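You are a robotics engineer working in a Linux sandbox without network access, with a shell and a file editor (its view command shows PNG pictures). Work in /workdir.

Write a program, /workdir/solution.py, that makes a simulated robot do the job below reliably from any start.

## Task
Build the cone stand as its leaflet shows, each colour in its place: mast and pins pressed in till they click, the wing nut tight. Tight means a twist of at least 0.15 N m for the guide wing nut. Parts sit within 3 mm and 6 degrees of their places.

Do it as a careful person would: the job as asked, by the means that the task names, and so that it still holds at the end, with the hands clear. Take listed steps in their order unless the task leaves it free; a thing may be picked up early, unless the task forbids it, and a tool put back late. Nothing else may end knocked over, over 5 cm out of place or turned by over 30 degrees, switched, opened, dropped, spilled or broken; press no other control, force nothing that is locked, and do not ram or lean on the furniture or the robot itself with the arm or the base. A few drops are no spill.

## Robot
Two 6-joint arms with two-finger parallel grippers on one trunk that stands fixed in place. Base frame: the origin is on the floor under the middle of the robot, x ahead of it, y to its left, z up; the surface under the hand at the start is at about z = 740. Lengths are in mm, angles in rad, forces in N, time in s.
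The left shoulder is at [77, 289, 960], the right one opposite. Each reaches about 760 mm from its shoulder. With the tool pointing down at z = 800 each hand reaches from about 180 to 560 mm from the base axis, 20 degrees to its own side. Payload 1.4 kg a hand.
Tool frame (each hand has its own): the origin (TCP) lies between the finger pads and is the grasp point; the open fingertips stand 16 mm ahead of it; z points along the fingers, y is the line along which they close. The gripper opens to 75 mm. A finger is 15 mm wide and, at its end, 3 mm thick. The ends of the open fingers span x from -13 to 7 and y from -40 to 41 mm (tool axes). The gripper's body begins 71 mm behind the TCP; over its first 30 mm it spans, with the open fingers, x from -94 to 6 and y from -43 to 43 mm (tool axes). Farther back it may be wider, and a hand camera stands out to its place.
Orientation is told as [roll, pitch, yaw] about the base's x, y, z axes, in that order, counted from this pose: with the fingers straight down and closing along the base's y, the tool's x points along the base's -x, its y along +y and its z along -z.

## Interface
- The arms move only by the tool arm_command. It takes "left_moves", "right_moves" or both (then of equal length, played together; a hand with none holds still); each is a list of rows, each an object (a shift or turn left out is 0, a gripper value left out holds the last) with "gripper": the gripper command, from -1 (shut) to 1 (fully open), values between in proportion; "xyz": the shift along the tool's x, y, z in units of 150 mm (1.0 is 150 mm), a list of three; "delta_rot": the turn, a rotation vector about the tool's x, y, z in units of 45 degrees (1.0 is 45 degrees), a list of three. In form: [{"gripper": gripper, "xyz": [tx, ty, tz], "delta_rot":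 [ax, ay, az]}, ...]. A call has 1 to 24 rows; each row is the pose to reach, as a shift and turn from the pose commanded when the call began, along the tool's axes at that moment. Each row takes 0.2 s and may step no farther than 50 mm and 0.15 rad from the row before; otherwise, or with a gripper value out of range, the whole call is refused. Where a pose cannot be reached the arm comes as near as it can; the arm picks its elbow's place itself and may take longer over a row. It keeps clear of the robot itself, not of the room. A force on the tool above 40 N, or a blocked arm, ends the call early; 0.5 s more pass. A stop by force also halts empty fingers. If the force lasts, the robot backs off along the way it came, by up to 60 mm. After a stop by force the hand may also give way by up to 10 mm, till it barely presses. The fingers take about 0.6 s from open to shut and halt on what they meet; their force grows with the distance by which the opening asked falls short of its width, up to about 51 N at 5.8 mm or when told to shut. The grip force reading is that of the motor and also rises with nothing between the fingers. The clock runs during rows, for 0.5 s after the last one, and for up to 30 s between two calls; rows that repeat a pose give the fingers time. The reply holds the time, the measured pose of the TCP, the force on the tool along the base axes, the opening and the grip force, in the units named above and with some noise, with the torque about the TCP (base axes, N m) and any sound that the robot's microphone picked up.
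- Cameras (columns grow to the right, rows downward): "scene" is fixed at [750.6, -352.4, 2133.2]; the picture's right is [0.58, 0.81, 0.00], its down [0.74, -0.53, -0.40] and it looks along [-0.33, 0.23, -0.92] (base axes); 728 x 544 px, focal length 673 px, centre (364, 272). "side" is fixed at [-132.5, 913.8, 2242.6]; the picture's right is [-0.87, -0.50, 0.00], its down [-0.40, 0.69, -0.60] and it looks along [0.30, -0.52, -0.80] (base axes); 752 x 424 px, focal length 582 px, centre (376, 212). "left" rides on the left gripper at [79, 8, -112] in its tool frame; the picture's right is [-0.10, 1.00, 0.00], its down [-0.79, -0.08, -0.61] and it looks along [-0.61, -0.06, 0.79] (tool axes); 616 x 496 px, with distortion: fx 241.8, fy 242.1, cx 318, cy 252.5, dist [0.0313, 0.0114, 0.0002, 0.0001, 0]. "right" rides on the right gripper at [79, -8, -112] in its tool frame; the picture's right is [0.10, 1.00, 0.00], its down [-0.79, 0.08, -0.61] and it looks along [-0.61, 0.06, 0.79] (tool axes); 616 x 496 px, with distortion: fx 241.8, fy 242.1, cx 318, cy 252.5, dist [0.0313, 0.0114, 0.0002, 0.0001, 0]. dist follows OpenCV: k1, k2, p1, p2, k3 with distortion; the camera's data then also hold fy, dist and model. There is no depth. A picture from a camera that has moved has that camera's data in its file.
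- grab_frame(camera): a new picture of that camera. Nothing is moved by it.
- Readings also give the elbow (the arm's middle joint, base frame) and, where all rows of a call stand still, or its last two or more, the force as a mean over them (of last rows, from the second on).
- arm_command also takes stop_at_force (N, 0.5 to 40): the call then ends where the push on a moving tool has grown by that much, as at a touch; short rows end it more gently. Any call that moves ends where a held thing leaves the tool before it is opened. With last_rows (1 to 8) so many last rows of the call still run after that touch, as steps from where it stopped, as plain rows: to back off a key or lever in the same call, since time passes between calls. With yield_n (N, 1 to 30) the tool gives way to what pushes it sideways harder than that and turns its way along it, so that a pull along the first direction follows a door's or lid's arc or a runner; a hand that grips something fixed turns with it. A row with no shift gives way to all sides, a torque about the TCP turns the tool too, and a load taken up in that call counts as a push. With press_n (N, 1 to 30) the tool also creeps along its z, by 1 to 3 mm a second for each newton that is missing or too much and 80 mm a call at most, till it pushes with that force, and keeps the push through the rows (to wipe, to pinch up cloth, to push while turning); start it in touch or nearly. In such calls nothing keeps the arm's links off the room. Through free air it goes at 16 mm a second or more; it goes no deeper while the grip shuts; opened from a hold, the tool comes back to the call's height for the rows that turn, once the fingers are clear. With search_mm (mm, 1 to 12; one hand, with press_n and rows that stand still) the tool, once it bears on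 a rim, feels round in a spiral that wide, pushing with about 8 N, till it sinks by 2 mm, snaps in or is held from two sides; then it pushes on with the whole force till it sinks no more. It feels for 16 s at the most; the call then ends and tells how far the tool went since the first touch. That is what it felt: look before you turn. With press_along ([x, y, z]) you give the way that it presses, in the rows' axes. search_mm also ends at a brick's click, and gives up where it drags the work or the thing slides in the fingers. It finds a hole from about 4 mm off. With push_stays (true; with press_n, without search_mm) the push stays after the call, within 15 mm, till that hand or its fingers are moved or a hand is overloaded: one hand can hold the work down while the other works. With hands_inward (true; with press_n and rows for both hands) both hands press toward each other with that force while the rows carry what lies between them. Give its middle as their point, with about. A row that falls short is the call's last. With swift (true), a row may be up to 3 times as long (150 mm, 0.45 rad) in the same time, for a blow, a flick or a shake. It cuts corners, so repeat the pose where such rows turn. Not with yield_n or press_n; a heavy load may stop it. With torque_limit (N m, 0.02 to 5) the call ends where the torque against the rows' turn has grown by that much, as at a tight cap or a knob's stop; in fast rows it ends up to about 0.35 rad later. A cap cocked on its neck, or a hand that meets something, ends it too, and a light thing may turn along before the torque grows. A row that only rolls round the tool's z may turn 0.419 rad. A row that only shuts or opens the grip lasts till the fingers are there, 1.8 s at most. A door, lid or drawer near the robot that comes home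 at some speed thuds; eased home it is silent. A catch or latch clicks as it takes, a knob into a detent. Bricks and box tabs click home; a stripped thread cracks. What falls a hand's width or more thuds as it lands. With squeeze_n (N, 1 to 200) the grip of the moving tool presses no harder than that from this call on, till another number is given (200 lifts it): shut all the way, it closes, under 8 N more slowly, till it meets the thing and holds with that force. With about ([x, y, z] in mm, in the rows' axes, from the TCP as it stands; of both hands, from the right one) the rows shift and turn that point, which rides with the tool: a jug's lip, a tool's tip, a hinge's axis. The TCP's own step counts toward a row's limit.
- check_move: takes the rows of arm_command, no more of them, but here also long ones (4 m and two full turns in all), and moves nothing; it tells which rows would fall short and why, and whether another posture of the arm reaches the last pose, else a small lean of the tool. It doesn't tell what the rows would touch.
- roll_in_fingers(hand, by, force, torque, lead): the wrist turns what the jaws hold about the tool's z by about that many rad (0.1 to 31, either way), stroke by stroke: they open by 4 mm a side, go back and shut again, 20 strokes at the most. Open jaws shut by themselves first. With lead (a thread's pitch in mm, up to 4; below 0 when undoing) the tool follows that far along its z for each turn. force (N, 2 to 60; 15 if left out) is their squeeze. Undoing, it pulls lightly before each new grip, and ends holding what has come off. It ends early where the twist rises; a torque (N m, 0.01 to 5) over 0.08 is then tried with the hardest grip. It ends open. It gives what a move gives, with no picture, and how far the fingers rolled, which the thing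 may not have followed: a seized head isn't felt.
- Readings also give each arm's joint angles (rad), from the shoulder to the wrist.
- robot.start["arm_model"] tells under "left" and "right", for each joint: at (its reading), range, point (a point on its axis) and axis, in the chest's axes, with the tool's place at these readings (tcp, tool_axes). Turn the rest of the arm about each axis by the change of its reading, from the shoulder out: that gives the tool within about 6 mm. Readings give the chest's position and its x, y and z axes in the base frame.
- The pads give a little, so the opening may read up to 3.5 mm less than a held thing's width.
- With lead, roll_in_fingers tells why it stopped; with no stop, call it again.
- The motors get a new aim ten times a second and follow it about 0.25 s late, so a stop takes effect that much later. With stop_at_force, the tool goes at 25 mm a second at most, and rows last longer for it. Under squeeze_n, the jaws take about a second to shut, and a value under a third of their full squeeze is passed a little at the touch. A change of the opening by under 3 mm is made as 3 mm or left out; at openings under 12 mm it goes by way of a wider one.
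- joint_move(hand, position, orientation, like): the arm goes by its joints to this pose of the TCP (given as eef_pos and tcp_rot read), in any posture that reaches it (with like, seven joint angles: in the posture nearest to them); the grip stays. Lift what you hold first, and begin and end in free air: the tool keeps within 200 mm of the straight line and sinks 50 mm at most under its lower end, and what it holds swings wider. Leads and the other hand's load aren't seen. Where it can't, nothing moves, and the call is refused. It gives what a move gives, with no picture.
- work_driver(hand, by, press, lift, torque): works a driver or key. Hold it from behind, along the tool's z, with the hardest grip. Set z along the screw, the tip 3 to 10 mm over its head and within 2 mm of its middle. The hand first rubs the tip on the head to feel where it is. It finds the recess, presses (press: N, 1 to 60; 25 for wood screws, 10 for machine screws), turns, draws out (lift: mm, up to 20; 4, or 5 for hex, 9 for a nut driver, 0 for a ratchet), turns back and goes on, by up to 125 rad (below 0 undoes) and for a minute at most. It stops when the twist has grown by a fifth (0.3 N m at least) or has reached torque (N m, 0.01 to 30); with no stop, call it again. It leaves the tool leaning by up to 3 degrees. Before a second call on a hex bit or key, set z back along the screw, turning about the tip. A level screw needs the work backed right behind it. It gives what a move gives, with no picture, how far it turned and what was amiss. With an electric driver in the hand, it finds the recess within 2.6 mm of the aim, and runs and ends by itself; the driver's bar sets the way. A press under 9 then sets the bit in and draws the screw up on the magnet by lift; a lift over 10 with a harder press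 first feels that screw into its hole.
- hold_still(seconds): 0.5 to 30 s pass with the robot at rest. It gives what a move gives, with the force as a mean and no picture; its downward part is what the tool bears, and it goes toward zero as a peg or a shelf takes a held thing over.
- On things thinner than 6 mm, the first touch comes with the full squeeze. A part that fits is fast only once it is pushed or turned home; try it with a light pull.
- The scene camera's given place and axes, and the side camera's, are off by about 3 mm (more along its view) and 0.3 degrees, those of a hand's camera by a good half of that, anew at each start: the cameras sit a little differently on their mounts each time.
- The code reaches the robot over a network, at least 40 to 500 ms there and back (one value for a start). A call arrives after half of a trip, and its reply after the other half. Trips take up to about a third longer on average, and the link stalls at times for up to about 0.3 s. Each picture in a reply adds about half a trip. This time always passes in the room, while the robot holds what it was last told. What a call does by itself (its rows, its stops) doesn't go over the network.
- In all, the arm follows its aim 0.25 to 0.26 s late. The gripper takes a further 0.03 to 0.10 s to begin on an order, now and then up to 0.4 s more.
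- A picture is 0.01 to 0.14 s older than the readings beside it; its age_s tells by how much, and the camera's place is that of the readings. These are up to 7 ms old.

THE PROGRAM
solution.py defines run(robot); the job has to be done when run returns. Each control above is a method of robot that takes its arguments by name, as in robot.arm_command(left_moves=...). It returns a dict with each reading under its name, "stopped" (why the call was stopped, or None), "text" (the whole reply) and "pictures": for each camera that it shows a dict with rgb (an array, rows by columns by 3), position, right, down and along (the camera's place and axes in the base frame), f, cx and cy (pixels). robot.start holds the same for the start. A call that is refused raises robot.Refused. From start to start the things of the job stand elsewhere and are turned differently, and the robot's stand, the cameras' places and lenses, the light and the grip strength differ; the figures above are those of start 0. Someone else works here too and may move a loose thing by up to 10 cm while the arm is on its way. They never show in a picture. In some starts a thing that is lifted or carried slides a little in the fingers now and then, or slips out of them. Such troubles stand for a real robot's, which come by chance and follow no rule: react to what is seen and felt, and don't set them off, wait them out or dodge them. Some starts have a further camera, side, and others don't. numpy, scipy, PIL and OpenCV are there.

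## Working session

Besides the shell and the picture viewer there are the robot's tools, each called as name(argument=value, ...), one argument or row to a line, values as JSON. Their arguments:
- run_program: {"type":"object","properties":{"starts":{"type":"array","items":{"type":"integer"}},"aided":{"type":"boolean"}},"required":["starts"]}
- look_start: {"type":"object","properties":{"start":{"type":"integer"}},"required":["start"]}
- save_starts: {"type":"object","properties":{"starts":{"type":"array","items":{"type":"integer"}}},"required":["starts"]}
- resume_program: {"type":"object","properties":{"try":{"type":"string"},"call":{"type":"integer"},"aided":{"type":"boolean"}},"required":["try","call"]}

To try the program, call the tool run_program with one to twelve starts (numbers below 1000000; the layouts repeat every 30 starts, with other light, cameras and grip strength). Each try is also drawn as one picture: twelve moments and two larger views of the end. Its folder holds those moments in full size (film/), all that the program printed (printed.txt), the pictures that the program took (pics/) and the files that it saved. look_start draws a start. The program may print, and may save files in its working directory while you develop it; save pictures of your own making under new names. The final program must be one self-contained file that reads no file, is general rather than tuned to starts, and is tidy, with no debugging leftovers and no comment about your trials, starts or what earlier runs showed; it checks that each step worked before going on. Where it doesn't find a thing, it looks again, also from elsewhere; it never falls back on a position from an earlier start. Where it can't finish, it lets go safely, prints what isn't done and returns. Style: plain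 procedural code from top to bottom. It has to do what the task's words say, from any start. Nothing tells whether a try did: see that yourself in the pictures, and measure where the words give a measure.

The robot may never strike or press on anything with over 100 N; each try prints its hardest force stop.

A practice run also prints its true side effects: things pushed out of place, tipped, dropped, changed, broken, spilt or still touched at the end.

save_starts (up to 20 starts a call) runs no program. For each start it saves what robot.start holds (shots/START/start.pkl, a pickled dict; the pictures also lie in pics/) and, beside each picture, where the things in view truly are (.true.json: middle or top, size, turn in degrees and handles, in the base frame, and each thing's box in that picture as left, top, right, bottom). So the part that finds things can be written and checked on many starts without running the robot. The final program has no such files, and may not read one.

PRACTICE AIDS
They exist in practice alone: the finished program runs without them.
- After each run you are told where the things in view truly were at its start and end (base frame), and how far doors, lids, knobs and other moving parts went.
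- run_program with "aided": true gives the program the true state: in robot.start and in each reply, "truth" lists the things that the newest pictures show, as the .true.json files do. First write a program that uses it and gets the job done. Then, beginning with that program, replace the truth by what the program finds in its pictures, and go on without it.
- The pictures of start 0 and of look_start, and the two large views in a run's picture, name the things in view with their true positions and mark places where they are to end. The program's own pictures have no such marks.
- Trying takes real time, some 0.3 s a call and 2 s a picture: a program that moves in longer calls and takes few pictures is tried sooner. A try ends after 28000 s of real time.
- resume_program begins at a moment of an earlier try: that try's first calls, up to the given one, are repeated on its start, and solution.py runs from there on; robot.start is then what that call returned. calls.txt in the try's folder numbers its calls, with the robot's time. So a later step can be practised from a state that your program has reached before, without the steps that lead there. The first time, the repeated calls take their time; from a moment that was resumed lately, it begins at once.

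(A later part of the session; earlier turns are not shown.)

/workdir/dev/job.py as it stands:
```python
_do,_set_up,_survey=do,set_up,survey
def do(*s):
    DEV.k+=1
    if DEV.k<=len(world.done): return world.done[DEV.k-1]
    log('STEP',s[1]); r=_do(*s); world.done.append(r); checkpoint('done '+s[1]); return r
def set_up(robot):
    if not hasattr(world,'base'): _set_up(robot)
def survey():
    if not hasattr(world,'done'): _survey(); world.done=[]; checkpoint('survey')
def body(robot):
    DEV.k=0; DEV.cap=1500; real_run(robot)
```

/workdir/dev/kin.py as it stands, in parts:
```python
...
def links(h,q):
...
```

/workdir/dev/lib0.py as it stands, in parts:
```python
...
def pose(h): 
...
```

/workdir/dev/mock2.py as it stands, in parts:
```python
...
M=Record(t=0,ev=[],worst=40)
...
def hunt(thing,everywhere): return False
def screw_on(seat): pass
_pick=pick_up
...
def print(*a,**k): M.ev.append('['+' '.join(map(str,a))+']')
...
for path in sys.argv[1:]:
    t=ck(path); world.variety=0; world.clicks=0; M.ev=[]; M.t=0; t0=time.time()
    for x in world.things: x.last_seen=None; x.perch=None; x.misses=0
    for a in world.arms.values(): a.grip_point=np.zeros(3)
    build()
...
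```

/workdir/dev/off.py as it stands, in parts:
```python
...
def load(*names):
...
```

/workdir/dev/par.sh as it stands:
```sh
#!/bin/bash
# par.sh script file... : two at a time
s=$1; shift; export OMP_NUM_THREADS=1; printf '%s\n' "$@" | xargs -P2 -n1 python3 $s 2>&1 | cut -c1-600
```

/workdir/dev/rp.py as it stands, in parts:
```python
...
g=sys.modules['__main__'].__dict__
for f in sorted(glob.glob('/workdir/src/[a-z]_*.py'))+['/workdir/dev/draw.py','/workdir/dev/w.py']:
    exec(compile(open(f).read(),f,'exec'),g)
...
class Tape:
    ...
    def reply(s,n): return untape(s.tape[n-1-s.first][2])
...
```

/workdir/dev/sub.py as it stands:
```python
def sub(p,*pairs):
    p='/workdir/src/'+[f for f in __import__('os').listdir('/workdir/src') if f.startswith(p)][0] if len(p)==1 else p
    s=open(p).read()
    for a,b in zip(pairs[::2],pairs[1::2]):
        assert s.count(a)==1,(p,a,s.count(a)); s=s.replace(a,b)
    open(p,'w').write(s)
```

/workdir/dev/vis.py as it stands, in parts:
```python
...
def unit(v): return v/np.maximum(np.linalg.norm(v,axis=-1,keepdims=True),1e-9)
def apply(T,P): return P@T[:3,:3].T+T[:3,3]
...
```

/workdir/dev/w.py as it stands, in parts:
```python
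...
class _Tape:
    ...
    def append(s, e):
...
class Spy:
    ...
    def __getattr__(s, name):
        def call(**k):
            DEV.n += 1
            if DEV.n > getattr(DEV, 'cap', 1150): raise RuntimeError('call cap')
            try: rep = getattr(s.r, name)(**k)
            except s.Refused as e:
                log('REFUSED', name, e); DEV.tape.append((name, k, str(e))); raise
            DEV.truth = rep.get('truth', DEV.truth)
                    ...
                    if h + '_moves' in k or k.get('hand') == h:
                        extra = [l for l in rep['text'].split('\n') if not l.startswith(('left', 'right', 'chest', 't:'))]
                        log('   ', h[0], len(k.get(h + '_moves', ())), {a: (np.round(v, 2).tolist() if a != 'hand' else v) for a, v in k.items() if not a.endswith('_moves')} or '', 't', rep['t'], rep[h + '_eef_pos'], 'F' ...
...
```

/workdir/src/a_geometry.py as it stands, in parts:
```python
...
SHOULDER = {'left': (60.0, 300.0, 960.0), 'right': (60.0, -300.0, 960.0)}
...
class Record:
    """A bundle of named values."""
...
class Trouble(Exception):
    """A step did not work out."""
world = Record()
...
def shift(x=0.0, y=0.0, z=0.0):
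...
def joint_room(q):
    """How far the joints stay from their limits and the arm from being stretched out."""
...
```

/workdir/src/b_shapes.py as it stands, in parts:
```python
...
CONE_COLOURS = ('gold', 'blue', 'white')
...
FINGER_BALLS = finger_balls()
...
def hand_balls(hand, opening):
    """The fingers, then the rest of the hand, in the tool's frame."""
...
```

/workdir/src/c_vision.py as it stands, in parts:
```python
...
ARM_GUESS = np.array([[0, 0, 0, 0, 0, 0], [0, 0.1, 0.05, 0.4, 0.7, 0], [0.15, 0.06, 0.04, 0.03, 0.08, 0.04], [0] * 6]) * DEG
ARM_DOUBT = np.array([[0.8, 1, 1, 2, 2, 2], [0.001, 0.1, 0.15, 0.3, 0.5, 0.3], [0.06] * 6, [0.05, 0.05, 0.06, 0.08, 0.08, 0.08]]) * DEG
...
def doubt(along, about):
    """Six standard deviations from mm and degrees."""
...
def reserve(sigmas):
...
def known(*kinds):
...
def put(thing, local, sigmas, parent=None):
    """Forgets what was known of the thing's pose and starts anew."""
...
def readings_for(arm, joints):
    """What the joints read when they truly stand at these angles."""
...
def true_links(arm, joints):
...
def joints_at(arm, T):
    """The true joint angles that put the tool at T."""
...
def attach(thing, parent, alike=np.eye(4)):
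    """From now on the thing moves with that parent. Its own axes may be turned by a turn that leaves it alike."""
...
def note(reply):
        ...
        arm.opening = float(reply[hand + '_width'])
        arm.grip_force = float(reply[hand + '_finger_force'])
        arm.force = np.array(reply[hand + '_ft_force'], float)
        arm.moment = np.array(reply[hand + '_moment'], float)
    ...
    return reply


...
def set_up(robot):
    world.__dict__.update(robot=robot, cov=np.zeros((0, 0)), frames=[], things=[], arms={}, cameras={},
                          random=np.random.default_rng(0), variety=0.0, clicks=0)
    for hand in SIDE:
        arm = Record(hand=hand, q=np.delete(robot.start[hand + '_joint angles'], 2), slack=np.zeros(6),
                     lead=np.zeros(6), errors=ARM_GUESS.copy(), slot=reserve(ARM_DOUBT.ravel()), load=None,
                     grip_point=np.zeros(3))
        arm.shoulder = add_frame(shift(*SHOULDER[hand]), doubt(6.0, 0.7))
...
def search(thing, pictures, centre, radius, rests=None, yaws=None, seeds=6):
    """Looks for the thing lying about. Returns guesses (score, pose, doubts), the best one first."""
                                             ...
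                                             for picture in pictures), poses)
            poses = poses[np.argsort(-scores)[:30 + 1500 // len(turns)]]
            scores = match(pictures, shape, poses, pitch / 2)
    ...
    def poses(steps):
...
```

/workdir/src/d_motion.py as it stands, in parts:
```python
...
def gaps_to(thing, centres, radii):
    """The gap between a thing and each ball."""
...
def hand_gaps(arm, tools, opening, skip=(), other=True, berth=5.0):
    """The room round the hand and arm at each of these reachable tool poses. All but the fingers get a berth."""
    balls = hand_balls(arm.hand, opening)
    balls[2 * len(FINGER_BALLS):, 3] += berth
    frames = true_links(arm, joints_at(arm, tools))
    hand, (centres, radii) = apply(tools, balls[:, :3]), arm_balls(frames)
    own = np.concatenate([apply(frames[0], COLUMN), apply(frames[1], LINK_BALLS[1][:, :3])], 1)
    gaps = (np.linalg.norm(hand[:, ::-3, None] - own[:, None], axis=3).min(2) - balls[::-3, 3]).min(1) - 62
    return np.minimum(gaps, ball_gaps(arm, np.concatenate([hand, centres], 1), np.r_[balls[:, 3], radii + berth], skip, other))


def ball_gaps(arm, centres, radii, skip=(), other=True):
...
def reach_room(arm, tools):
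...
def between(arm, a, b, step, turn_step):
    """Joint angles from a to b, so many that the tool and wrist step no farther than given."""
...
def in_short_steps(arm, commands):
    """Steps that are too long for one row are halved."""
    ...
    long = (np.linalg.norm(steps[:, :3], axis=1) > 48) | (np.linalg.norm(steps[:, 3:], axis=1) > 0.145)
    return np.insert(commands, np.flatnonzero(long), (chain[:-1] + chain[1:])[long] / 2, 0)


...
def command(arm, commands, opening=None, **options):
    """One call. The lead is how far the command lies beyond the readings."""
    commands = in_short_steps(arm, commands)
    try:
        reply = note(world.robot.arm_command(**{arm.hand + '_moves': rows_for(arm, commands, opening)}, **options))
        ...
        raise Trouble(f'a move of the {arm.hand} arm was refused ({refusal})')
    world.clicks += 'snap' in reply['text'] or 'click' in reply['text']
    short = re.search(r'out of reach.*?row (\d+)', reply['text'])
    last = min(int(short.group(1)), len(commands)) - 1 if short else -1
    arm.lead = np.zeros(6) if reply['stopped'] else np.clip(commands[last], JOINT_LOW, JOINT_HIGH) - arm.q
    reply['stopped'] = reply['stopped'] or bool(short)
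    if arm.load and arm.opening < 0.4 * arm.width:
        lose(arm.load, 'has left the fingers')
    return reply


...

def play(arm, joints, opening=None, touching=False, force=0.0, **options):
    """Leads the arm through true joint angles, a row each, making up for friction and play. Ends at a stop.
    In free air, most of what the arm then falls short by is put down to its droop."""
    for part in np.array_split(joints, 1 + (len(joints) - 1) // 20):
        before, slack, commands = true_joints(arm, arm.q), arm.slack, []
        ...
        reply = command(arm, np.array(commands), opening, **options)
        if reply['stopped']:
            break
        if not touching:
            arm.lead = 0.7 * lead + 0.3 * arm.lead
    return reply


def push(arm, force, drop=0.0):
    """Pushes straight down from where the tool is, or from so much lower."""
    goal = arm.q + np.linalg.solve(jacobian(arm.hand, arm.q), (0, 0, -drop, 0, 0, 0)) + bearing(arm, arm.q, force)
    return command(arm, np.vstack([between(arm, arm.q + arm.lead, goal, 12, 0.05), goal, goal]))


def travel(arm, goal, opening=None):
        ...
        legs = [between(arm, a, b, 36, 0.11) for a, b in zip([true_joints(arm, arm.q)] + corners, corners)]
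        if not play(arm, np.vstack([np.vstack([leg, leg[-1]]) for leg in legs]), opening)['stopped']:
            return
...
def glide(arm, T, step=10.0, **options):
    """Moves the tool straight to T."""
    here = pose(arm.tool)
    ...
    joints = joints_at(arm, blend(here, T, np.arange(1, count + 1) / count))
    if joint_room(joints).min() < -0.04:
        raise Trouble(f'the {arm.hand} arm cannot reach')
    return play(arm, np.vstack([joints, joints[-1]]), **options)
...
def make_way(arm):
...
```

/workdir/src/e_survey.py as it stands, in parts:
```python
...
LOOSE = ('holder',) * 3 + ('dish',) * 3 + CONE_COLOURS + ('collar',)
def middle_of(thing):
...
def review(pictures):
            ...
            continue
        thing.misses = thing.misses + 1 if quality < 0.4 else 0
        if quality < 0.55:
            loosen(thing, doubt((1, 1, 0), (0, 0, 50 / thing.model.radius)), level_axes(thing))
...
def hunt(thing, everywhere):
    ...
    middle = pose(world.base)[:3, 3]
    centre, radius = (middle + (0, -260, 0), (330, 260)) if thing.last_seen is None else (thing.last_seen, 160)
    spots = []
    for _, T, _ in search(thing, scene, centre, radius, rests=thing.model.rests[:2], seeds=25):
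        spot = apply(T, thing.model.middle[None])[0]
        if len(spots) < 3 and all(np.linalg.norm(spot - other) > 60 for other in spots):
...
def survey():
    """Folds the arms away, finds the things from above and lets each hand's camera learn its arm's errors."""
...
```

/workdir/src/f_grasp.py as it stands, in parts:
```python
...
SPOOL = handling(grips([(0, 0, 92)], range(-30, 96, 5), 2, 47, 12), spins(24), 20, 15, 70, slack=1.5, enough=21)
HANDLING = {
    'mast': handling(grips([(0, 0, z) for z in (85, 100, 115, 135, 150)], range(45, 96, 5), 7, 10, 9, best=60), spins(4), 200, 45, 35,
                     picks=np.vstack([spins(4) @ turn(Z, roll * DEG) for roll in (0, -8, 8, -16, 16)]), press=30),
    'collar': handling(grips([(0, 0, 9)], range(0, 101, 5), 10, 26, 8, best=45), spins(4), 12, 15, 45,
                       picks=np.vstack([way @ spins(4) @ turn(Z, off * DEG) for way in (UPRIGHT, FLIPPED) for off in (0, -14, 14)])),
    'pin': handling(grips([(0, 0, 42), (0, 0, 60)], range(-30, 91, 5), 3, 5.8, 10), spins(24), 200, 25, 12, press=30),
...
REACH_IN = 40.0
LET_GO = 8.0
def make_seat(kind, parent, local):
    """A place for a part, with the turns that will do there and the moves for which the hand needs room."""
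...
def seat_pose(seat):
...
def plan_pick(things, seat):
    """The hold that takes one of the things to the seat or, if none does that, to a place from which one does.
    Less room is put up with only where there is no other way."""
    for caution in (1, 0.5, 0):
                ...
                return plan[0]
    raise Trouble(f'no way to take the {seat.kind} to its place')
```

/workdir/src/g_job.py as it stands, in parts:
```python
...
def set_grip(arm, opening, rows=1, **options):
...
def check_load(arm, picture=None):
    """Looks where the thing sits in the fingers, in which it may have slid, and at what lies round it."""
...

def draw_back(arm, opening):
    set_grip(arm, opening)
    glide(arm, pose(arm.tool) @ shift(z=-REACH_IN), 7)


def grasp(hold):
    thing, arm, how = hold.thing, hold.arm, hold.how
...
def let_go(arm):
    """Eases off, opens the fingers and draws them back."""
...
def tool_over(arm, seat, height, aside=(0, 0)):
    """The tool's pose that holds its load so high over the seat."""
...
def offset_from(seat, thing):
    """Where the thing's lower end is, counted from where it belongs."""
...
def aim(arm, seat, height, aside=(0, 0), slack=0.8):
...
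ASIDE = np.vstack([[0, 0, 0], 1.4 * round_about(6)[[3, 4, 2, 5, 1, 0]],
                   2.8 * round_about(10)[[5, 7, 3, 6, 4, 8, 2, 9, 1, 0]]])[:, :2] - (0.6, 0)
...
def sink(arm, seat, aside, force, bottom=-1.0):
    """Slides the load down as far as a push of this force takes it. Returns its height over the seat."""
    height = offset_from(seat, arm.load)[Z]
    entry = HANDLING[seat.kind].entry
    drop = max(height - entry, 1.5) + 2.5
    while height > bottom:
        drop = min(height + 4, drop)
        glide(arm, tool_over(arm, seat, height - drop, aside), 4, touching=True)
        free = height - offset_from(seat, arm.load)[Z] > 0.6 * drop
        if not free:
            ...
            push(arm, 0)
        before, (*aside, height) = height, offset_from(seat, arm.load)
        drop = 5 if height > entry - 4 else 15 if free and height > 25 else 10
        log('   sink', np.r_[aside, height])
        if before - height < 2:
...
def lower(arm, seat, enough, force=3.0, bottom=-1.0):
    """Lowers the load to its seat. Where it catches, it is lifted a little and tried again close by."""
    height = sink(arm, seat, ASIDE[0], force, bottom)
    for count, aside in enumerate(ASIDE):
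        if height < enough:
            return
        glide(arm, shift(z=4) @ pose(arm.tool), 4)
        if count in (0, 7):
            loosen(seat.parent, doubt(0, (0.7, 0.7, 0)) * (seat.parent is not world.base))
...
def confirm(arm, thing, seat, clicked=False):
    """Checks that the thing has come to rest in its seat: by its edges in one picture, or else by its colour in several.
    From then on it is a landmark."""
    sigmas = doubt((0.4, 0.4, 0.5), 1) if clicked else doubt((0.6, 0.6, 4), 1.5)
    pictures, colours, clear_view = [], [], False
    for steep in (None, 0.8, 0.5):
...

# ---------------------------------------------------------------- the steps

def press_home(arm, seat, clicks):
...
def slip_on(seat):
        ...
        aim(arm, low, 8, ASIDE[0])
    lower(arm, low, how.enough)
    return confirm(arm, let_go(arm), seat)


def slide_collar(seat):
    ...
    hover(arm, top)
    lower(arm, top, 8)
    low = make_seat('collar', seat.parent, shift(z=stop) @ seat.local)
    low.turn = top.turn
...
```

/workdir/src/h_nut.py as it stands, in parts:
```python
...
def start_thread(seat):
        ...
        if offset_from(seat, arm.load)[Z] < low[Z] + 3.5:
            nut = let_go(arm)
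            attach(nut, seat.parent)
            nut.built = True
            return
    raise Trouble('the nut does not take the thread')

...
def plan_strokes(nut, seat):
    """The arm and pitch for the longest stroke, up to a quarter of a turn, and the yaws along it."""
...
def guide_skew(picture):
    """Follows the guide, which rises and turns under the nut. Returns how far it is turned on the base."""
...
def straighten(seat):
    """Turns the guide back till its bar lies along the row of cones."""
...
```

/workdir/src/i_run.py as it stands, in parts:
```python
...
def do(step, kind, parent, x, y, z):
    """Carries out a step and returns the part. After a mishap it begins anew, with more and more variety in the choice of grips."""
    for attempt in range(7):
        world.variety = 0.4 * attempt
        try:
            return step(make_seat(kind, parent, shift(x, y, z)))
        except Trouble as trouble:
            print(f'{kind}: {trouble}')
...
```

```bash
cd /workdir && cat > /tmp/e.py <<'E'
import sys; sys.path.insert(0,'/workdir/dev')
from sub import sub
sub('c', "[:30 + 1500 // len(turns)]", "[:30 + 8000 // len(turns)]",
 "variety=0.0, clicks=0)", "variety=0.0, shyness=0.0, clicks=0, slip=None)",
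 "lead=np.zeros(6), errors=ARM_GUESS.copy(), slot=reserve(ARM_DOUBT.ravel()), load=None,\n                     grip_point=np.zeros(3))",
 "lead=np.zeros(6), droop=np.zeros(6), errors=ARM_GUESS.copy(), slot=reserve(ARM_DOUBT.ravel()),\n                     load=None, grip_point=np.zeros(3))",
 "        arm.grip_force = float(reply[hand + '_finger_force'])\n", "")
sub('d',
'''    """The room round the hand and arm at each of these reachable tool poses. All but the fingers get a berth."""
    balls = hand_balls(arm.hand, opening)
    balls[2 * len(FINGER_BALLS):, 3] += berth
    frames = true_links(arm, joints_at(arm, tools))
''','''    """The room round the hand and arm at each of these reachable tool poses. All but the fingers get a berth.
    The robot keeps the hand off its trunk by the readings, so these need room, too."""
    balls, joints = hand_balls(arm.hand, opening), joints_at(arm, tools)
    as_read = apply(links(arm.hand, readings_for(arm, joints), shift(*SHOULDER[arm.hand]))[6], balls[:, :3])
    trunk_gaps = gaps_to(*known('trunk'), as_read, balls[:, 3]).min(1) + 8 - 3.5 * berth - world.shyness
    balls[2 * len(FINGER_BALLS):, 3] += berth
    frames = true_links(arm, joints)
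''',
'''    return np.minimum(gaps, ball_gaps(arm, np.concatenate([hand, centres], 1), np.r_[balls[:, 3], radii + berth], skip, other))
''','''    centres, radii = np.concatenate([hand, centres], 1), np.r_[balls[:, 3], radii + berth]
    return np.min([gaps, trunk_gaps, ball_gaps(arm, centres, radii, skip, other)], 0)
''',
'''    return np.insert(commands, np.flatnonzero(long), (chain[:-1] + chain[1:])[long] / 2, 0)
''','''    if not long.any():
        return commands
    return in_short_steps(arm, np.insert(commands, np.flatnonzero(long), (chain[:-1] + chain[1:])[long] / 2, 0))
''',
'''    commands = in_short_steps(arm, commands)
    try:''','''    commands = in_short_steps(arm, commands)[:24]
    try:''',
'''    world.clicks += 'snap' in reply['text'] or 'click' in reply['text']
''','''    world.clicks += 'snap' in reply['text'] or 'click' in reply['text']
    world.shyness += 3 * ("robot's body" in reply['text'])
''',
'''    reply['stopped'] = reply['stopped'] or bool(short)
    if arm.load and arm.opening < 0.4 * arm.width:
        lose''','''    reply['stopped'] = reply['stopped'] or bool(short)
    arm.droop = arm.droop * (not reply['stopped'])
    if arm.load and arm.opening < 0.4 * arm.width:
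        world.slip = arm, arm.load
        lose''',
'''def play(arm, joints, opening=None, touching=False, force=0.0, **options):
    """Leads the arm through true joint angles, a row each, making up for friction and play. Ends at a stop.
    In free air, most of what the arm then falls short by is put down to its droop."""
''','''def set_droop(arm, droop):
    """Counts so much of the way from the readings to the command as droop, and the rest as lead."""
    arm.lead, arm.droop = arm.lead + arm.droop - droop, droop


def play(arm, joints, opening=None, touching=False, force=0.0, far=False, **options):
    """Leads the arm through true joint angles, a row each, making up for friction and play. Ends at a stop.
    In free air, most of what the arm then falls short by is put down to its droop, but only a little of it close to the work."""
''',
'''        if reply['stopped']:
            break
        if not touching:
            arm.lead = 0.7 * lead + 0.3 * arm.lead
    return reply
''','''        if reply['stopped']:
            arm.lead *= touching
            break
        if far:
            arm.lead, arm.droop = 0.7 * lead + 0.3 * arm.lead, np.zeros(6)
        elif not touching:
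            set_droop(arm, np.clip(arm.droop + 0.7 * (arm.lead - lead), -2 * friction, 2 * friction))
    return reply
''',
'''    return command(arm, np.vstack([between(arm, arm.q + arm.lead, goal, 12, 0.05), goal, goal]))
''','''    count = min(len(between(arm, arm.q + arm.lead, goal, 12, 0.05)), 20)
    return command(arm, np.vstack([np.linspace(arm.q + arm.lead, goal, count + 1)[1:], goal, goal]))
''',
"for leg in legs]), opening)['stopped']:", "for leg in legs]), opening, far=True)['stopped']:",
'''    """Moves the tool straight to T."""''','''    """Moves the tool straight to T, or as far that way as the arm reaches."""''',
'''    if joint_room(joints).min() < -0.04:
        raise''','''    joints = joints[np.cumprod(joint_room(readings_for(arm, joints)) > -0.04) > 0]
    if not len(joints):
        raise''')
sub('e',
"        thing.misses = thing.misses + 1 if quality < 0.4 else 0\n","        thing.misses = (thing.misses + (quality < 0.4)) * (quality < 0.55)\n",
'''    centre, radius = (middle + (0, -260, 0), (330, 260)) if thing.last_seen is None else (thing.last_seen, 160)
    spots = []
    for _, T, _ in search(thing, scene, centre, radius, rests''','''    centre, radius = (middle + (0, -260, 0), (330, 260)) if thing.last_seen is None else (thing.last_seen, 160)
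    area = (middle + (60, -20, 0), (330, 480)) if everywhere and thing.kind != 'nut' else (centre, radius)
    spots = []
    for _, T, _ in search(thing, scene, *area, rests''')
sub('f',
'''    raise Trouble(f'no way to take the {seat.kind} to its place')''',
'''    for other in known(*LOOSE, seat.kind):
        if not other.built and min(np.linalg.norm(middle_of(other) - middle_of(thing)) for thing in things) < 100:
            other.misses = 2
    raise Trouble(f'no way to take the {seat.kind} to its place')''',
'''    Less room is put up with only where there is no other way."""''',
'''    Less room is put up with only where there is no other way. With no way at all, the things there are looked for anew."""''')
sub('g',
'''def draw_back(arm, opening):
    set_grip(arm, opening)
    glide(arm, pose(arm.tool) @ shift(z=-REACH_IN), 7)
''','''def draw_back(arm, opening):
    """Opens the fingers and draws them straight back or, if the arm cannot do that, more upward."""
    set_grip(arm, opening)
    ends = shift(*(REACH_IN * unit(np.linspace(-pose(arm.tool)[:3, Z], (0, 0, 1), 4))).T) @ pose(arm.tool)
    glide(arm, ends[np.argmax(np.minimum(reach_room(arm, ends), -0.01))], 7)
''',
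'''    height = offset_from(seat, arm.load)[Z]
    entry = HANDLING[seat.kind].entry
    drop = max(height - entry, 1.5) + 2.5
    while height > bottom:
        drop = min(height + 4, drop)
        glide(arm, tool_over(arm, seat, height - drop, aside), 4, touching=True)
''','''    height, drift = offset_from(seat, arm.load)[Z], aside
    entry = HANDLING[seat.kind].entry
    drop = max(height - entry, 1.5) + 2.5
    while height > bottom:
        drop = min(height - bottom + 3, drop)
        glide(arm, tool_over(arm, seat, height - drop, aside + np.clip((drift - aside) / 2, -1, 1)), 4, touching=True)
''',
"before, (*aside, height) = height,", "before, (*drift, height) = height,", "np.r_[aside, height]", "np.r_[drift, height]",
'''    height = sink(arm, seat, ASIDE[0], force, bottom)
    for count, aside in enumerate(ASIDE):
        if height < enough:
            return
        glide(arm, shift(z=4) @ pose(arm.tool), 4)
''','''    droop = arm.droop
    height = sink(arm, seat, ASIDE[0], force, bottom)
    for count, aside in enumerate(ASIDE):
        set_droop(arm, droop)
        if height < enough:
            return make_way(arm)
        glide(arm, shift(z=5) @ pose(arm.tool), 4, touching=True)
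''',
'''    lower(arm, low, how.enough)
    return confirm(arm, let_go(arm), seat)
''','''    elif how is SPOOL:
        lower(arm, low, how.enough, bottom=13)
        check_load(arm)
        aim(arm, low, 5)
    lower(arm, low, how.enough, bottom=1 if how is SPOOL else -1)
    thing = confirm(arm, let_go(arm), seat)
    if how is SPOOL and world.variety < 1 and np.linalg.norm((middle_of(thing) - middle_of(seat.parent))[:2]) > 2.4:
        attach(thing, None)
        thing.built, thing.caught = False, True
        raise Trouble(f'the {seat.kind} cone stands off the middle')
    return thing
''',
'''    sigmas = doubt((0.4, 0.4, 0.5), 1) if clicked else doubt((0.6, 0.6, 4), 1.5)
''','''    sigmas = doubt((0.4, 0.4, 0.5), 1) if clicked else doubt((2, 2, 4), 0.7) if seat.kind in CONE_COLOURS else doubt((0.6, 0.6, 4), 1.5)
''',
"    lower(arm, top, 8)\n","    lower(arm, top, 8, 5)\n",
'''# ---------------------------------------------------------------- the steps
''','''def after_slip(seat):
    """Frees the hand from a part that has slipped out of it. Returns the part if it has slid into its seat all the same."""
    (arm, thing), world.slip = world.slip, None
    draw_back(arm, arm.width + LET_GO)
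    if np.linalg.norm((thing.last_seen - seat_pose(seat)[:3, 3])[:2]) > 20:
        return None
    if thing.kind in ('mast', 'pin', 'nut'):
        thing.perch = Record(parent=seat.parent, local=shift(z=5) @ seat.local @ seat.turn)
        return None
    return confirm(arm, thing, seat)


# ---------------------------------------------------------------- the steps
''')
sub('h','''            nut = let_go(arm)
            attach(nut, seat.parent)
            nut.built = True
            return
''','''            arm.load.built = True
            return attach(let_go(arm), seat.parent)
''')
sub('i','''    for attempt in range(7):
        world.variety = 0.4 * attempt
        try:
            return step(make_seat(kind, parent, shift(x, y, z)))
''','''    seat, world.shyness = make_seat(kind, parent, shift(x, y, z)), 0.0
    for attempt in range(8):
        world.variety = 0.4 * attempt
        try:
            return (world.slip and after_slip(seat)) or step(seat)
''')
sub('/workdir/dev/w.py',"('left', 'right', 'chest', 't:')","('left_', 'right_', 'chest', 't:', 'left joints', 'right joints', 'stops so far')")
E
python3 /tmp/e.py && sed -n 120,222p src/b_shapes.py
```

```text
PIN_PLACES = (95.0, 0.0, -95.0)
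CONE_COLOURS = ('gold', 'blue', 'white')
SOCKET = (75.0, 0.0, 45.0)
MAST_LENGTH = 215.0
TENON_TOP = MAST_LENGTH + 11.7
STUD_TOP = TENON_TOP + 9.5
PIN_TOP = 86.0
WING = [(5.5, 1.8), (17.4, 8.2), (17.3, 17.0), (14.0, 18.4), (10.0, 16.5), (5.5, 4.0)]
FINGER_BACK = [(6, 3.3, 15.5), (6, 7.3, -11), (6, 21.0, -45)]
FINGER_EDGE = [(-3, 0.3, 15.5), (-22, 1.0, -4), (-45, 2.0, -28)]


def spool(colour):
    return model(cone(10, 31.3, 107, 21.6, colour, bore=16), cone(107, 15, 115, 14.7, 'cream', bore=13, rims=(1,)),
                 round_hole(12.3, 115), bulk(cone(0, 27, 10, 27, 'cream')), rests=(UPRIGHT, turn(X, 95.7 * DEG)), repeats=0)


def bands(colour, heights):
    """Spots of paint round the mast, which tell where it ends."""
    return piece(paint=[(colour, np.vstack([np.c_[5 * round_about(4) + (0, 0, z), round_about(4)] for z in heights]))])


def mast_parts(*shafts):
    """Each shaft is a stretch of the wooden part, with its hidden sides."""
    return (*[box((-4.95, 4.95), (-4.95, 4.95), z, 'cream', hidden) for z, hidden in shafts],
            box((-3.4, 3.4), (-3.4, 3.4), (MAST_LENGTH, TENON_TOP), 'steel', hidden=(0,)),
            cone(TENON_TOP, 2.4, STUD_TOP, 2.4, 'steel', rims=(1,)), bands('cream', (2, 5, MAST_LENGTH - 5, MAST_LENGTH - 2)),
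            bands('not cream', (-5, -2, MAST_LENGTH + 2, MAST_LENGTH + 5)))


def felt_pad(squashed=1.0):
    """In the fingers the pad is oval."""
    ring = [cone(0, 27.7, 6, 27.7, 'red', bore=9.85), round_hole(9.85, 6), round_hole(9.85, 0, -1)]
    return model(*[moved(np.diag([1, squashed, 1, 1]), part) if squashed < 1 else part for part in ring], repeats=0)


def halo(half_x, half_y, z):
    """Spots round a metal part that are not of it, so that the edge of something larger is not taken for it."""
    ring = round_about(16) * (half_x, half_y, 0) + (0, 0, z)
    return piece(paint=[('not steel', np.vstack([np.c_[ring, 0 * ring + (0, 0, facing)] for facing in (1, -1)]))])


def finger():
    edges = [line(np.array(a, float), np.array(b, float), (1, 0, 0), (0, 0, -1))
             for track in (FINGER_BACK, FINGER_EDGE, [FINGER_BACK[0], FINGER_EDGE[0]]) for a, b in zip(track, track[1:])]
    return model(piece(edges), bulk(box((0, 1), (2, 3), (0, 1), 'black')))


def table():
    """Counted from its near left corner."""
    corner, up = np.zeros(3), (0, 0, 1)
    spots = [(u, -9, 0, *up) for u in np.arange(20, 800, 40)] + [(9, -u, 0, *up) for u in np.arange(20, 800, 40)]
    return model(piece([line(corner, np.array(end), up, up) for end in ((830.0, 0, 0), (0, -830.0, 0))], paint=[('table', np.array(spots))]),
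                 bulk(box((0, 830), (-1300, 0), (-30, 0), 'table')))


MODELS = {
    'table': table(),
    'leaflet': model(prism([(0, 0), (3, -2), (161, 256), (158, 258)], -205, 205, 'paper'),
                     bulk(prism([(0, 0), (190, 0), (150, 240)], -205, 205, 'paper'))),
    'board': model(box((-150, 150), (-105, 105), (0, 8), 'wood'), box((120, 150), (-100, 100), (8, 22), 'wood', hidden=(0,)),
                   *[bulk(moved(shift(-30, y), cone(8, 8, 23, 8, 'wood'))) for y in (-72, 0, 72)],
                   bulk(moved(shift(-110), cone(8, 4, 22, 3, 'wood'))), deck=(150, 105, 8)),
    'rack': model(*[box((-57, 57), (y - 5, y + 5), (0, 12), 'wood') for y in (-75, 0, 75)],
                  *[box((37, 49), y, (0, 12), 'wood') for y in ((-70, -5), (5, 70))], deck=(57, 80, 12)),
    'base': model(box((-40, 40), (-145, 145), (0, 20), 'base'), box((40, 100), (-40, 40), (0, 10), 'base', hidden=(3,)),
                  box((63, 87), (-12, 12), (10, 45), 'base'), moved(shift(75), square_hole(5.2, 45)),
                  *[moved(shift(0, y), round_hole(3.1, 20)) for y in PIN_PLACES], deck=(40, 145, 20)),
    'mast': model(*mast_parts(((0, MAST_LENGTH), ())), rests=(LYING,), repeats=4),
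    'mast ends': model(*mast_parts(((0, 18), (2,)), ((MAST_LENGTH - 8, MAST_LENGTH), (0,)))),
    'collar': model(box((-13, 13), (-13, 13), (0, 14), 'black'), square_hole(5.5, 14), square_hole(5.5, 0, -1),
                    rests=(UPRIGHT, LYING), layings=[[UPRIGHT], [LYING]], repeats=4),
    'pin': model(cone(0, 9, 8, 9, 'steel', bore=3), cone(8, 2.9, PIN_TOP - 1, 2.9, 'steel', rims=(1,)),
                 bulk(cone(-12, 2.9, 0, 2.9, 'steel')), rests=(turn(X, 94 * DEG),), repeats=0),
    'dish': model(round_hole(43, 9), cone(4, 8.7, 16, 8.7, 'cream', bore=3.2, rims=(1,)), round_hole(3.2, 16),
                  piece(paint=cone(0, 36, 4, 36, 'cream', bore=9).paint), bulk(cone(0, 36, 4, 39, 'cream')),
                  *[bulk(moved(turn(Z, a), box((37, 42), (-17, 17), (4, 9), 'cream'))) for a in np.arange(8) * np.pi / 4],
                  rests=(UPRIGHT, turn(X, 170 * DEG)), repeats=0),
    'pad': felt_pad(), 'held pad': felt_pad(0.945),
    'holder': model(cone(0, 22.5, 45.5, 17.5, 'green', bore=3.4, rims=(-1,)), cone(45.5, 17.5, 50, 14.1, 'green', bore=3.4, rims=(1,)),
                    round_hole(3.4, 50), round_hole(3.4, 0, -1),
                    rests=(UPRIGHT, turn(X, 97 * DEG), UPSIDE_DOWN), repeats=0),
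    'gold': spool('gold'), 'blue': spool('blue'), 'white': spool('white'),
    'guide': model(box((-82, -68), (-108, 108), (0, 8), 'cream'), box((-68, -10), (-6, 6), (0, 8), 'cream', hidden=(1, 3)),
                   box((-10, 10), (-10, 10), (0, 12), 'cream'), square_hole(3.65, 12), square_hole(3.65, 0, -1),
                   *[moved(shift(-75, y), round_hole(4.7, 8)) for y in PIN_PLACES]),
    'washer': model(cone(0, 9, 2, 9, 'brass', bore=3, rims=(1,)), round_hole(3, 2), repeats=0),
    'nut': model(cone(0, 7.1, 8.2, 7.1, 'chrome', bore=3.1), round_hole(3.1, 0, -1), round_hole(3.1, 8.2),
                 *[moved(turn(Z, a), prism(WING, -2.25, 2.25, 'chrome', hidden=(5,))) for a in (0, np.pi)],
                 halo(23, 15, 0), moved(shift(z=10) @ LYING, halo(24, 17, 0)), repeats=2,
                 layings=[[UPRIGHT], [LYING, TIPPED]],
                 rests=(LYING, UPRIGHT, TIPPED, UPSIDE_DOWN, *LYING @ turn(Z, np.array([-16, -8, 8, 16]) * DEG))),
    'finger': finger(),
    'trunk': model(bulk(box((-80, 160), (-427, 427), (795, 856), 'black')), bulk(box((-90, -5), (-42, 42), (850, 1900), 'black'))),
    'neighbours': model(bulk(box((20, 900), (12, 400), (0, 295), 'paper'))),
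}


# ---------------------------------------------------------------- the arms as balls (x, y, z, radius)

def row_of_balls(a, b, radius, count):
```

```bash
cd /workdir && cat > /tmp/e.py <<'E'
import sys; sys.path.insert(0,'/workdir/dev')
from sub import sub
sub('g','''    """Frees the hand from a part that has slipped out of it. Returns the part if it has slid into its seat all the same."""
    (arm, thing), world.slip = world.slip, None
    draw_back(arm, arm.width + LET_GO)
    if np.linalg.norm((thing.last_seen - seat_pose(seat)[:3, 3])[:2]) > 20:
        return None
''','''    """Looks after a part that has left the fingers over its seat. Returns the part if it has slid into place."""
    (arm, thing), world.slip = world.slip, None
    if np.linalg.norm((thing.last_seen - seat_pose(seat)[:3, 3])[:2]) > 20:
        return None
    draw_back(arm, arm.width + LET_GO)
''')
sub('h','''            arm.load.built = True
            return attach(let_go(arm), seat.parent)
''','''            arm.load.built = True
            attach(let_go(arm), seat.parent)
            return
''')
E
python3 /tmp/e.py; grep -l "CHECKPOINT survey" runs/*/log.txt | while read f; do echo -n "$(dirname $f):$(grep -m1 'CHECKPOINT survey' $f | cut -d']' -f1 | tr -d '[') "; done; echo; ls shots | tr '\n' ' '; ls shots/0 shots/0/pics; python3 -c "
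import json,glob
d=json.load(open(glob.glob('shots/9/pics/*scene.true.json')[0])); 
for t in (d if isinstance(d,list) else d.get('things',d)): print(str(t)[:200])"
```

```text
runs/016_start0:21 runs/029_start1:19 runs/029_start10:19 runs/029_start14:19 runs/029_start2:18 runs/029_start22:18 runs/029_start25:19 runs/029_start3:18 runs/029_start5:18 runs/029_start6:18 runs/029_start7:19 runs/029_start8:19 runs/029_start9:20 runs/031_start10:19 runs/031_start6:18 runs/031_start9:19 runs/032_start32:18 runs/032_start33:19 runs/032_start36:19 runs/032_start37:19 runs/032_start39:19 runs/032_start52:18 runs/033_start0:20 runs/033_start2:19 runs/033_start22:18 runs/033_start25:19 runs/033_start3:18 runs/033_start6:18 runs/033_start7:19 runs/033_start9:19 runs/034_start2:18 runs/034_start22:18 runs/034_start25:19 runs/034_start3:18 runs/034_start6:19 runs/034_start7:19 runs/035_start0:19 runs/035_start2:18 runs/035_start22:19 runs/035_start3:18 runs/035_start6:18 runs/035_start7:19 runs/036_start62:18 runs/036_start63:18 runs/036_start67:19 runs/036_start69:19 runs/036_start82:18 
0 1 10 11 12 13 14 15 16 17 18 19 2 20 21 22 23 24 25 26 27 28 29 3 4 5 6 7 8 9 shots/0:
pics
start.pkl

shots/0/pics:
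000_left.json
000_left.png
000_left.true.json
000_right.json
000_right.png
000_right.true.json
000_scene.json
000_scene.png
000_scene.true.json
000_side.json
000_side.png
000_side.true.json
{'name': 'stand base', 'centre': [489.0, 21.0, 762.0], 'size': [290.0, 140.0, 45.0], 'yaw': -89.0, 'tilt': 0, 'foot_top_z': [740.0, 785.0], 'box': [271, 206, 377, 337]}
{'name': 'cone dish', 'centre': [281.0, 222.0, 748.0], 'size': [86.0, 86.0, 16.0], 'yaw': -71.0, 'tilt': 0, 'foot_top_z': [740.0, 756.0]}
{'name': 'felt pad', 'centre': [365.0, -213.0, 760.0], 'size': [56.0, 53.0, 6.0], 'yaw': -180.0, 'tilt': 0, 'foot_top_z': [757.0, 763.0], 'box': [287, 147, 313, 172]}
{'name': 'cone holder', 'centre': [433.0, -266.0, 773.0], 'size': [44.0, 44.0, 50.0], 'yaw': 4.0, 'tilt': 0, 'foot_top_z': [748.0, 798.0], 'box': [250, 143, 272, 168]}
{'name': 'topstitch cone', 'centre': [427.0, 369.0, 798.0], 'size': [62.0, 59.0, 115.0], 'yaw': 20.0, 'tilt': 0, 'foot_top_z': [740.0, 855.0], 'box': [415, 384, 447, 415]}
{'name': 'cone dish', 'centre': [402.0, 245.0, 748.0], 'size': [86.0, 86.0, 16.0], 'yaw': -176.0, 'tilt': 0, 'foot_top_z': [740.0, 756.0], 'box': [384, 327, 424, 363]}
{'name': 'felt pad', 'centre': [365.0, -285.0, 760.0], 'size': [56.0, 53.0, 6.0], 'yaw': -180.0, 'tilt': 0, 'foot_top_z': [757.0, 763.0], 'box': [270, 121, 295, 146]}
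{'name': 'cone holder', 'centre': [639.0, -295.0, 765.0], 'size': [44.0, 44.0, 50.0], 'yaw': -51.0, 'tilt': 0, 'foot_top_z': [740.0, 790.0], 'box': [162, 186, 188, 209]}
{'name': 'topstitch cone', 'centre': [622.0, 358.0, 798.0], 'size': [62.0, 59.0, 115.0], 'yaw': -36.0, 'tilt': 0, 'foot_top_z': [740.0, 855.0], 'box': [333, 434, 363, 470]}
{'name': 'cone dish', 'centre': [517.0, 250.0, 748.0], 'size': [86.0, 86.0, 16.0], 'yaw': 169.0, 'tilt': 0, 'foot_top_z': [740.0, 756.0], 'box': [340, 355, 381, 397]}
{'name': 'felt pad', 'centre': [365.0, -357.0, 760.0], 'size': [56.0, 53.0, 6.0], 'yaw': -180.0, 'tilt': 0, 'foot_top_z': [757.0, 763.0], 'box': [254, 96, 278, 121]}
{'name': 'cone holder', 'centre': [505.0, -421.0, 765.0], 'size': [44.0, 44.0, 50.0], 'yaw': -14.0, 'tilt': 0, 'foot_top_z': [740.0, 790.0], 'box': [185, 107, 208, 132]}
{'name': 'topstitch cone', 'centre': [274.0, 337.0, 798.0], 'size': [62.0, 59.0, 115.0], 'yaw': -129.0, 'tilt': 0, 'foot_top_z': [740.0, 855.0], 'box': [467, 332, 501, 359]}
{'name': 'mast collar', 'centre': [310.0, -173.0, 752.0], 'size': [26.0, 26.0, 14.0], 'yaw': 179.0, 'tilt': 28, 'foot_top_z': [740.0, 765.0], 'box': [323, 153, 339, 170]}
{'name': 'thread guide', 'centre': [344.0, -1.0, 754.0], 'size': [216.0, 92.0, 12.0], 'yaw': 96.0, 'tilt': 10, 'foot_top_z': [740.0, 767.0], 'box': [315, 205, 383, 284]}
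{'name': 'brass washer', 'centre': [285.0, -285.0, 758.0], 'size': [18.0, 18.0, 2.0], 'yaw': -180.0, 'tilt': 0, 'foot_top_z': [757.0, 759.0], 'box': [309, 111, 317, 119]}
```

```bash
cd /workdir && python3 - <<'E'
import sys; sys.path.insert(0,'/workdir/dev')
from sub import sub
sub('/workdir/dev/mock2.py',"    t=ck(path); world.variety=0; world.clicks=0;","    ck0(path); world.variety=0; world.clicks=0; world.slip=None; world.shyness=0;",
"x.misses=0\n","x.misses=0; x.caught=False\n","a.grip_point=np.zeros(3)","a.grip_point=np.zeros(3); a.droop=np.zeros(6)",
"def screw_on(seat): pass","""def guide_skew(p): return 0
def screw_on(seat):
    nut=next(x for x in world.things if x.kind=='nut'); put(nut,seat.local,np.zeros(6),seat.parent)
    a,p,y=plan_strokes(nut,seat); M.ev.append('strokes%d'%len(y)); straighten(seat); return nut
def check_mast(m): pass
def find_load(*a): pass""")
E
time dev/par.sh dev/mock2.py $PWD/runs/029_start{1,10,14,8}/ck_0019.bin $PWD/runs/029_start5/ck_0018.bin $PWD/runs/035_start{0,22}/ck_0019.bin $PWD/runs/035_start{3,6}/ck_0018.bin $PWD/runs/036_start69/ck_0019.bin
```

```text
029_start10 cpu 18 robot 889 mas:r37/1.5 strokes19
029_start1 cpu 19 robot 933 mas:r26/1.6 col:r0/2.4 gap-4 STOP strokes19
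029_start14 cpu 24 robot 956 mas:l7/1.5 STOP gap-2 strokes19
029_start8 cpu 27 robot 949 mas:l4/1.3 STOP strokes19
029_start5 cpu 20 robot 895 mas:l6/1.7 strokes19
035_start0 cpu 29 robot 983 mas:l19/2.0 gui:l22/2.3 STOP gap-2 strokes19
035_start22 cpu 23 robot 947 mas:r42/1.3 STOP strokes15
035_start6 cpu 17 robot 886 mas:l46/2.1 strokes19
035_start3 cpu 30 robot 982 mas:l42/2.2 gui:l87/2.2 STOP gap-2 strokes19
036_start69 cpu 25 robot 962 mas:l7/1.3 gui:l5/2.7 STOP strokes19
real	2m9.283s
user	3m49.037s
sys	0m1.501s
```

```bash
cd /workdir && grep CHECKPOINT runs/038_start6/log.txt | tail -2; grep CHECKPOINT runs/036_start62/log.txt | grep "done\|survey\|start\|end\|tight" | cut -c1-70 | tr '\n' ';'; cat > /tmp/a.py <<'E'
import sys; sys.path.insert(0,'/workdir/dev')
import rp, resource, time
t=Tape('/workdir/runs/036_start63'); os.makedirs('/tmp/rp',exist_ok=True); os.chdir('/tmp/rp'); t.tape=t.tape[:25]
print(resource.getrusage(0).ru_maxrss//1024)
set_up(Spy(t))
try: survey()
except Done: pass
print(resource.getrusage(0).ru_maxrss//1024, time.process_time())
for x in world.things:
    if x.kind in LOOSE: print(x.kind, None if x.local is None else middle_of(x).round(), end='; ')
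E
OMP_NUM_THREADS=1 python3 /tmp/a.py; free -m; df -h /workdir | tail -1
```

```text
[547] CHECKPOINT tight cpu 5 wall 173 MB 149
[554] CHECKPOINT end cpu 5 wall 184 MB 154
[18] CHECKPOINT survey cpu 34 wall 138;[65] CHECKPOINT done mast cpu 39 wall 300;[126] CHECKPOINT done collar cpu 54 wall 492;[160] CHECKPOINT done pin cpu 59 wall 626;[212] CHECKPOINT done pin cpu 62 wall 804;[247] CHECKPOINT done pin cpu 65 wall 941;[278] CHECKPOINT done dish cpu 70 wall 1038;[313] CHECKPOINT done dish cpu 74 wall 1155;[360] CHECKPOINT done dish cpu 85 wall 1321;[392] CHECKPOINT done pad cpu 88 wall 1423;[421] CHECKPOINT done pad cpu 92 wall 1509;[450] CHECKPOINT done pad cpu 95 wall 1643;[481] CHECKPOINT done holder cpu 98 wall 1769;[513] CHECKPOINT done holder cpu 101 wall 1925;[541] CHECKPOINT done holder cpu 104 wall 2042;[574] CHECKPOINT done gold cpu 106 wall 2243;[605] CHECKPOINT done blue cpu 109 wall 2408;[640] CHECKPOINT done white cpu 112 wall 2608;[667] CHECKPOINT done guide cpu 114 wall 2733;[696] CHECKPOINT done washer cpu 117 wall 2875;[798] CHECKPOINT started cpu 177 wall 3391;[1002] CHECKPOINT tight cpu 183 wall 7181;[1006] CHECKPOINT done nut cpu 184 wall 7209;[1099] CHECKPOINT end cpu 185 wall 8270;102
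tape ends/diverges at 7 arm_command
186 16.419539023
holder [ 292. -237.  765.]; holder [ 392. -482.  773.]; holder None; dish [330. 125. 748.]; dish [219. 127. 748.]; dish [451. 135. 748.]; gold [405. 239. 797.]; blue [588. 244. 797.]; white [282. 240. 797.]; collar [ 631. -419.  747.];                total        used        free      shared  buff/cache   available
Mem:            3984         342        3376          13         492        3642
Swap:              0           0           0
/dev/vda        252G  3.5G   78G   5% /
```

```bash
cd /workdir && awk '/done nut/{p=1} p' runs/036_start62/log.txt | head -8 | cut -c1-160
python3 dev/mk.py dev/job.py && wc -l solution.py
```

```text
[1006] CHECKPOINT done nut cpu 184 wall 7209
[1007]     r 19  t 2044.9 [300.6, -395.2, 1135.4] F [2.5, -0.2, 3.2] M [-0.01, -0.09, -0.04] w 48.4 0.0
[1008] OVER
[1008] STROKES right 0.82 57.5 [ 75. -15.]
[1009]     r 19  t 2050.2 [573.1, -35.9, 1015.8] F [-2.8, -2.1, 0.0] M [0.02, 0.11, 0.07] w 48.4 0.1
[1010]   fit right guid:0.35/294 nut:0.77/118
[1011]     r 6  t 2052.7 [576.6, -37.9, 991.2] F [1.2, 1.5, 2.2] M [-0.05, 0.07, 0.01] w 48.4 0.1
[1011] CHECKPOINT round cpu 184 wall 7226
2666 solution.py
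```

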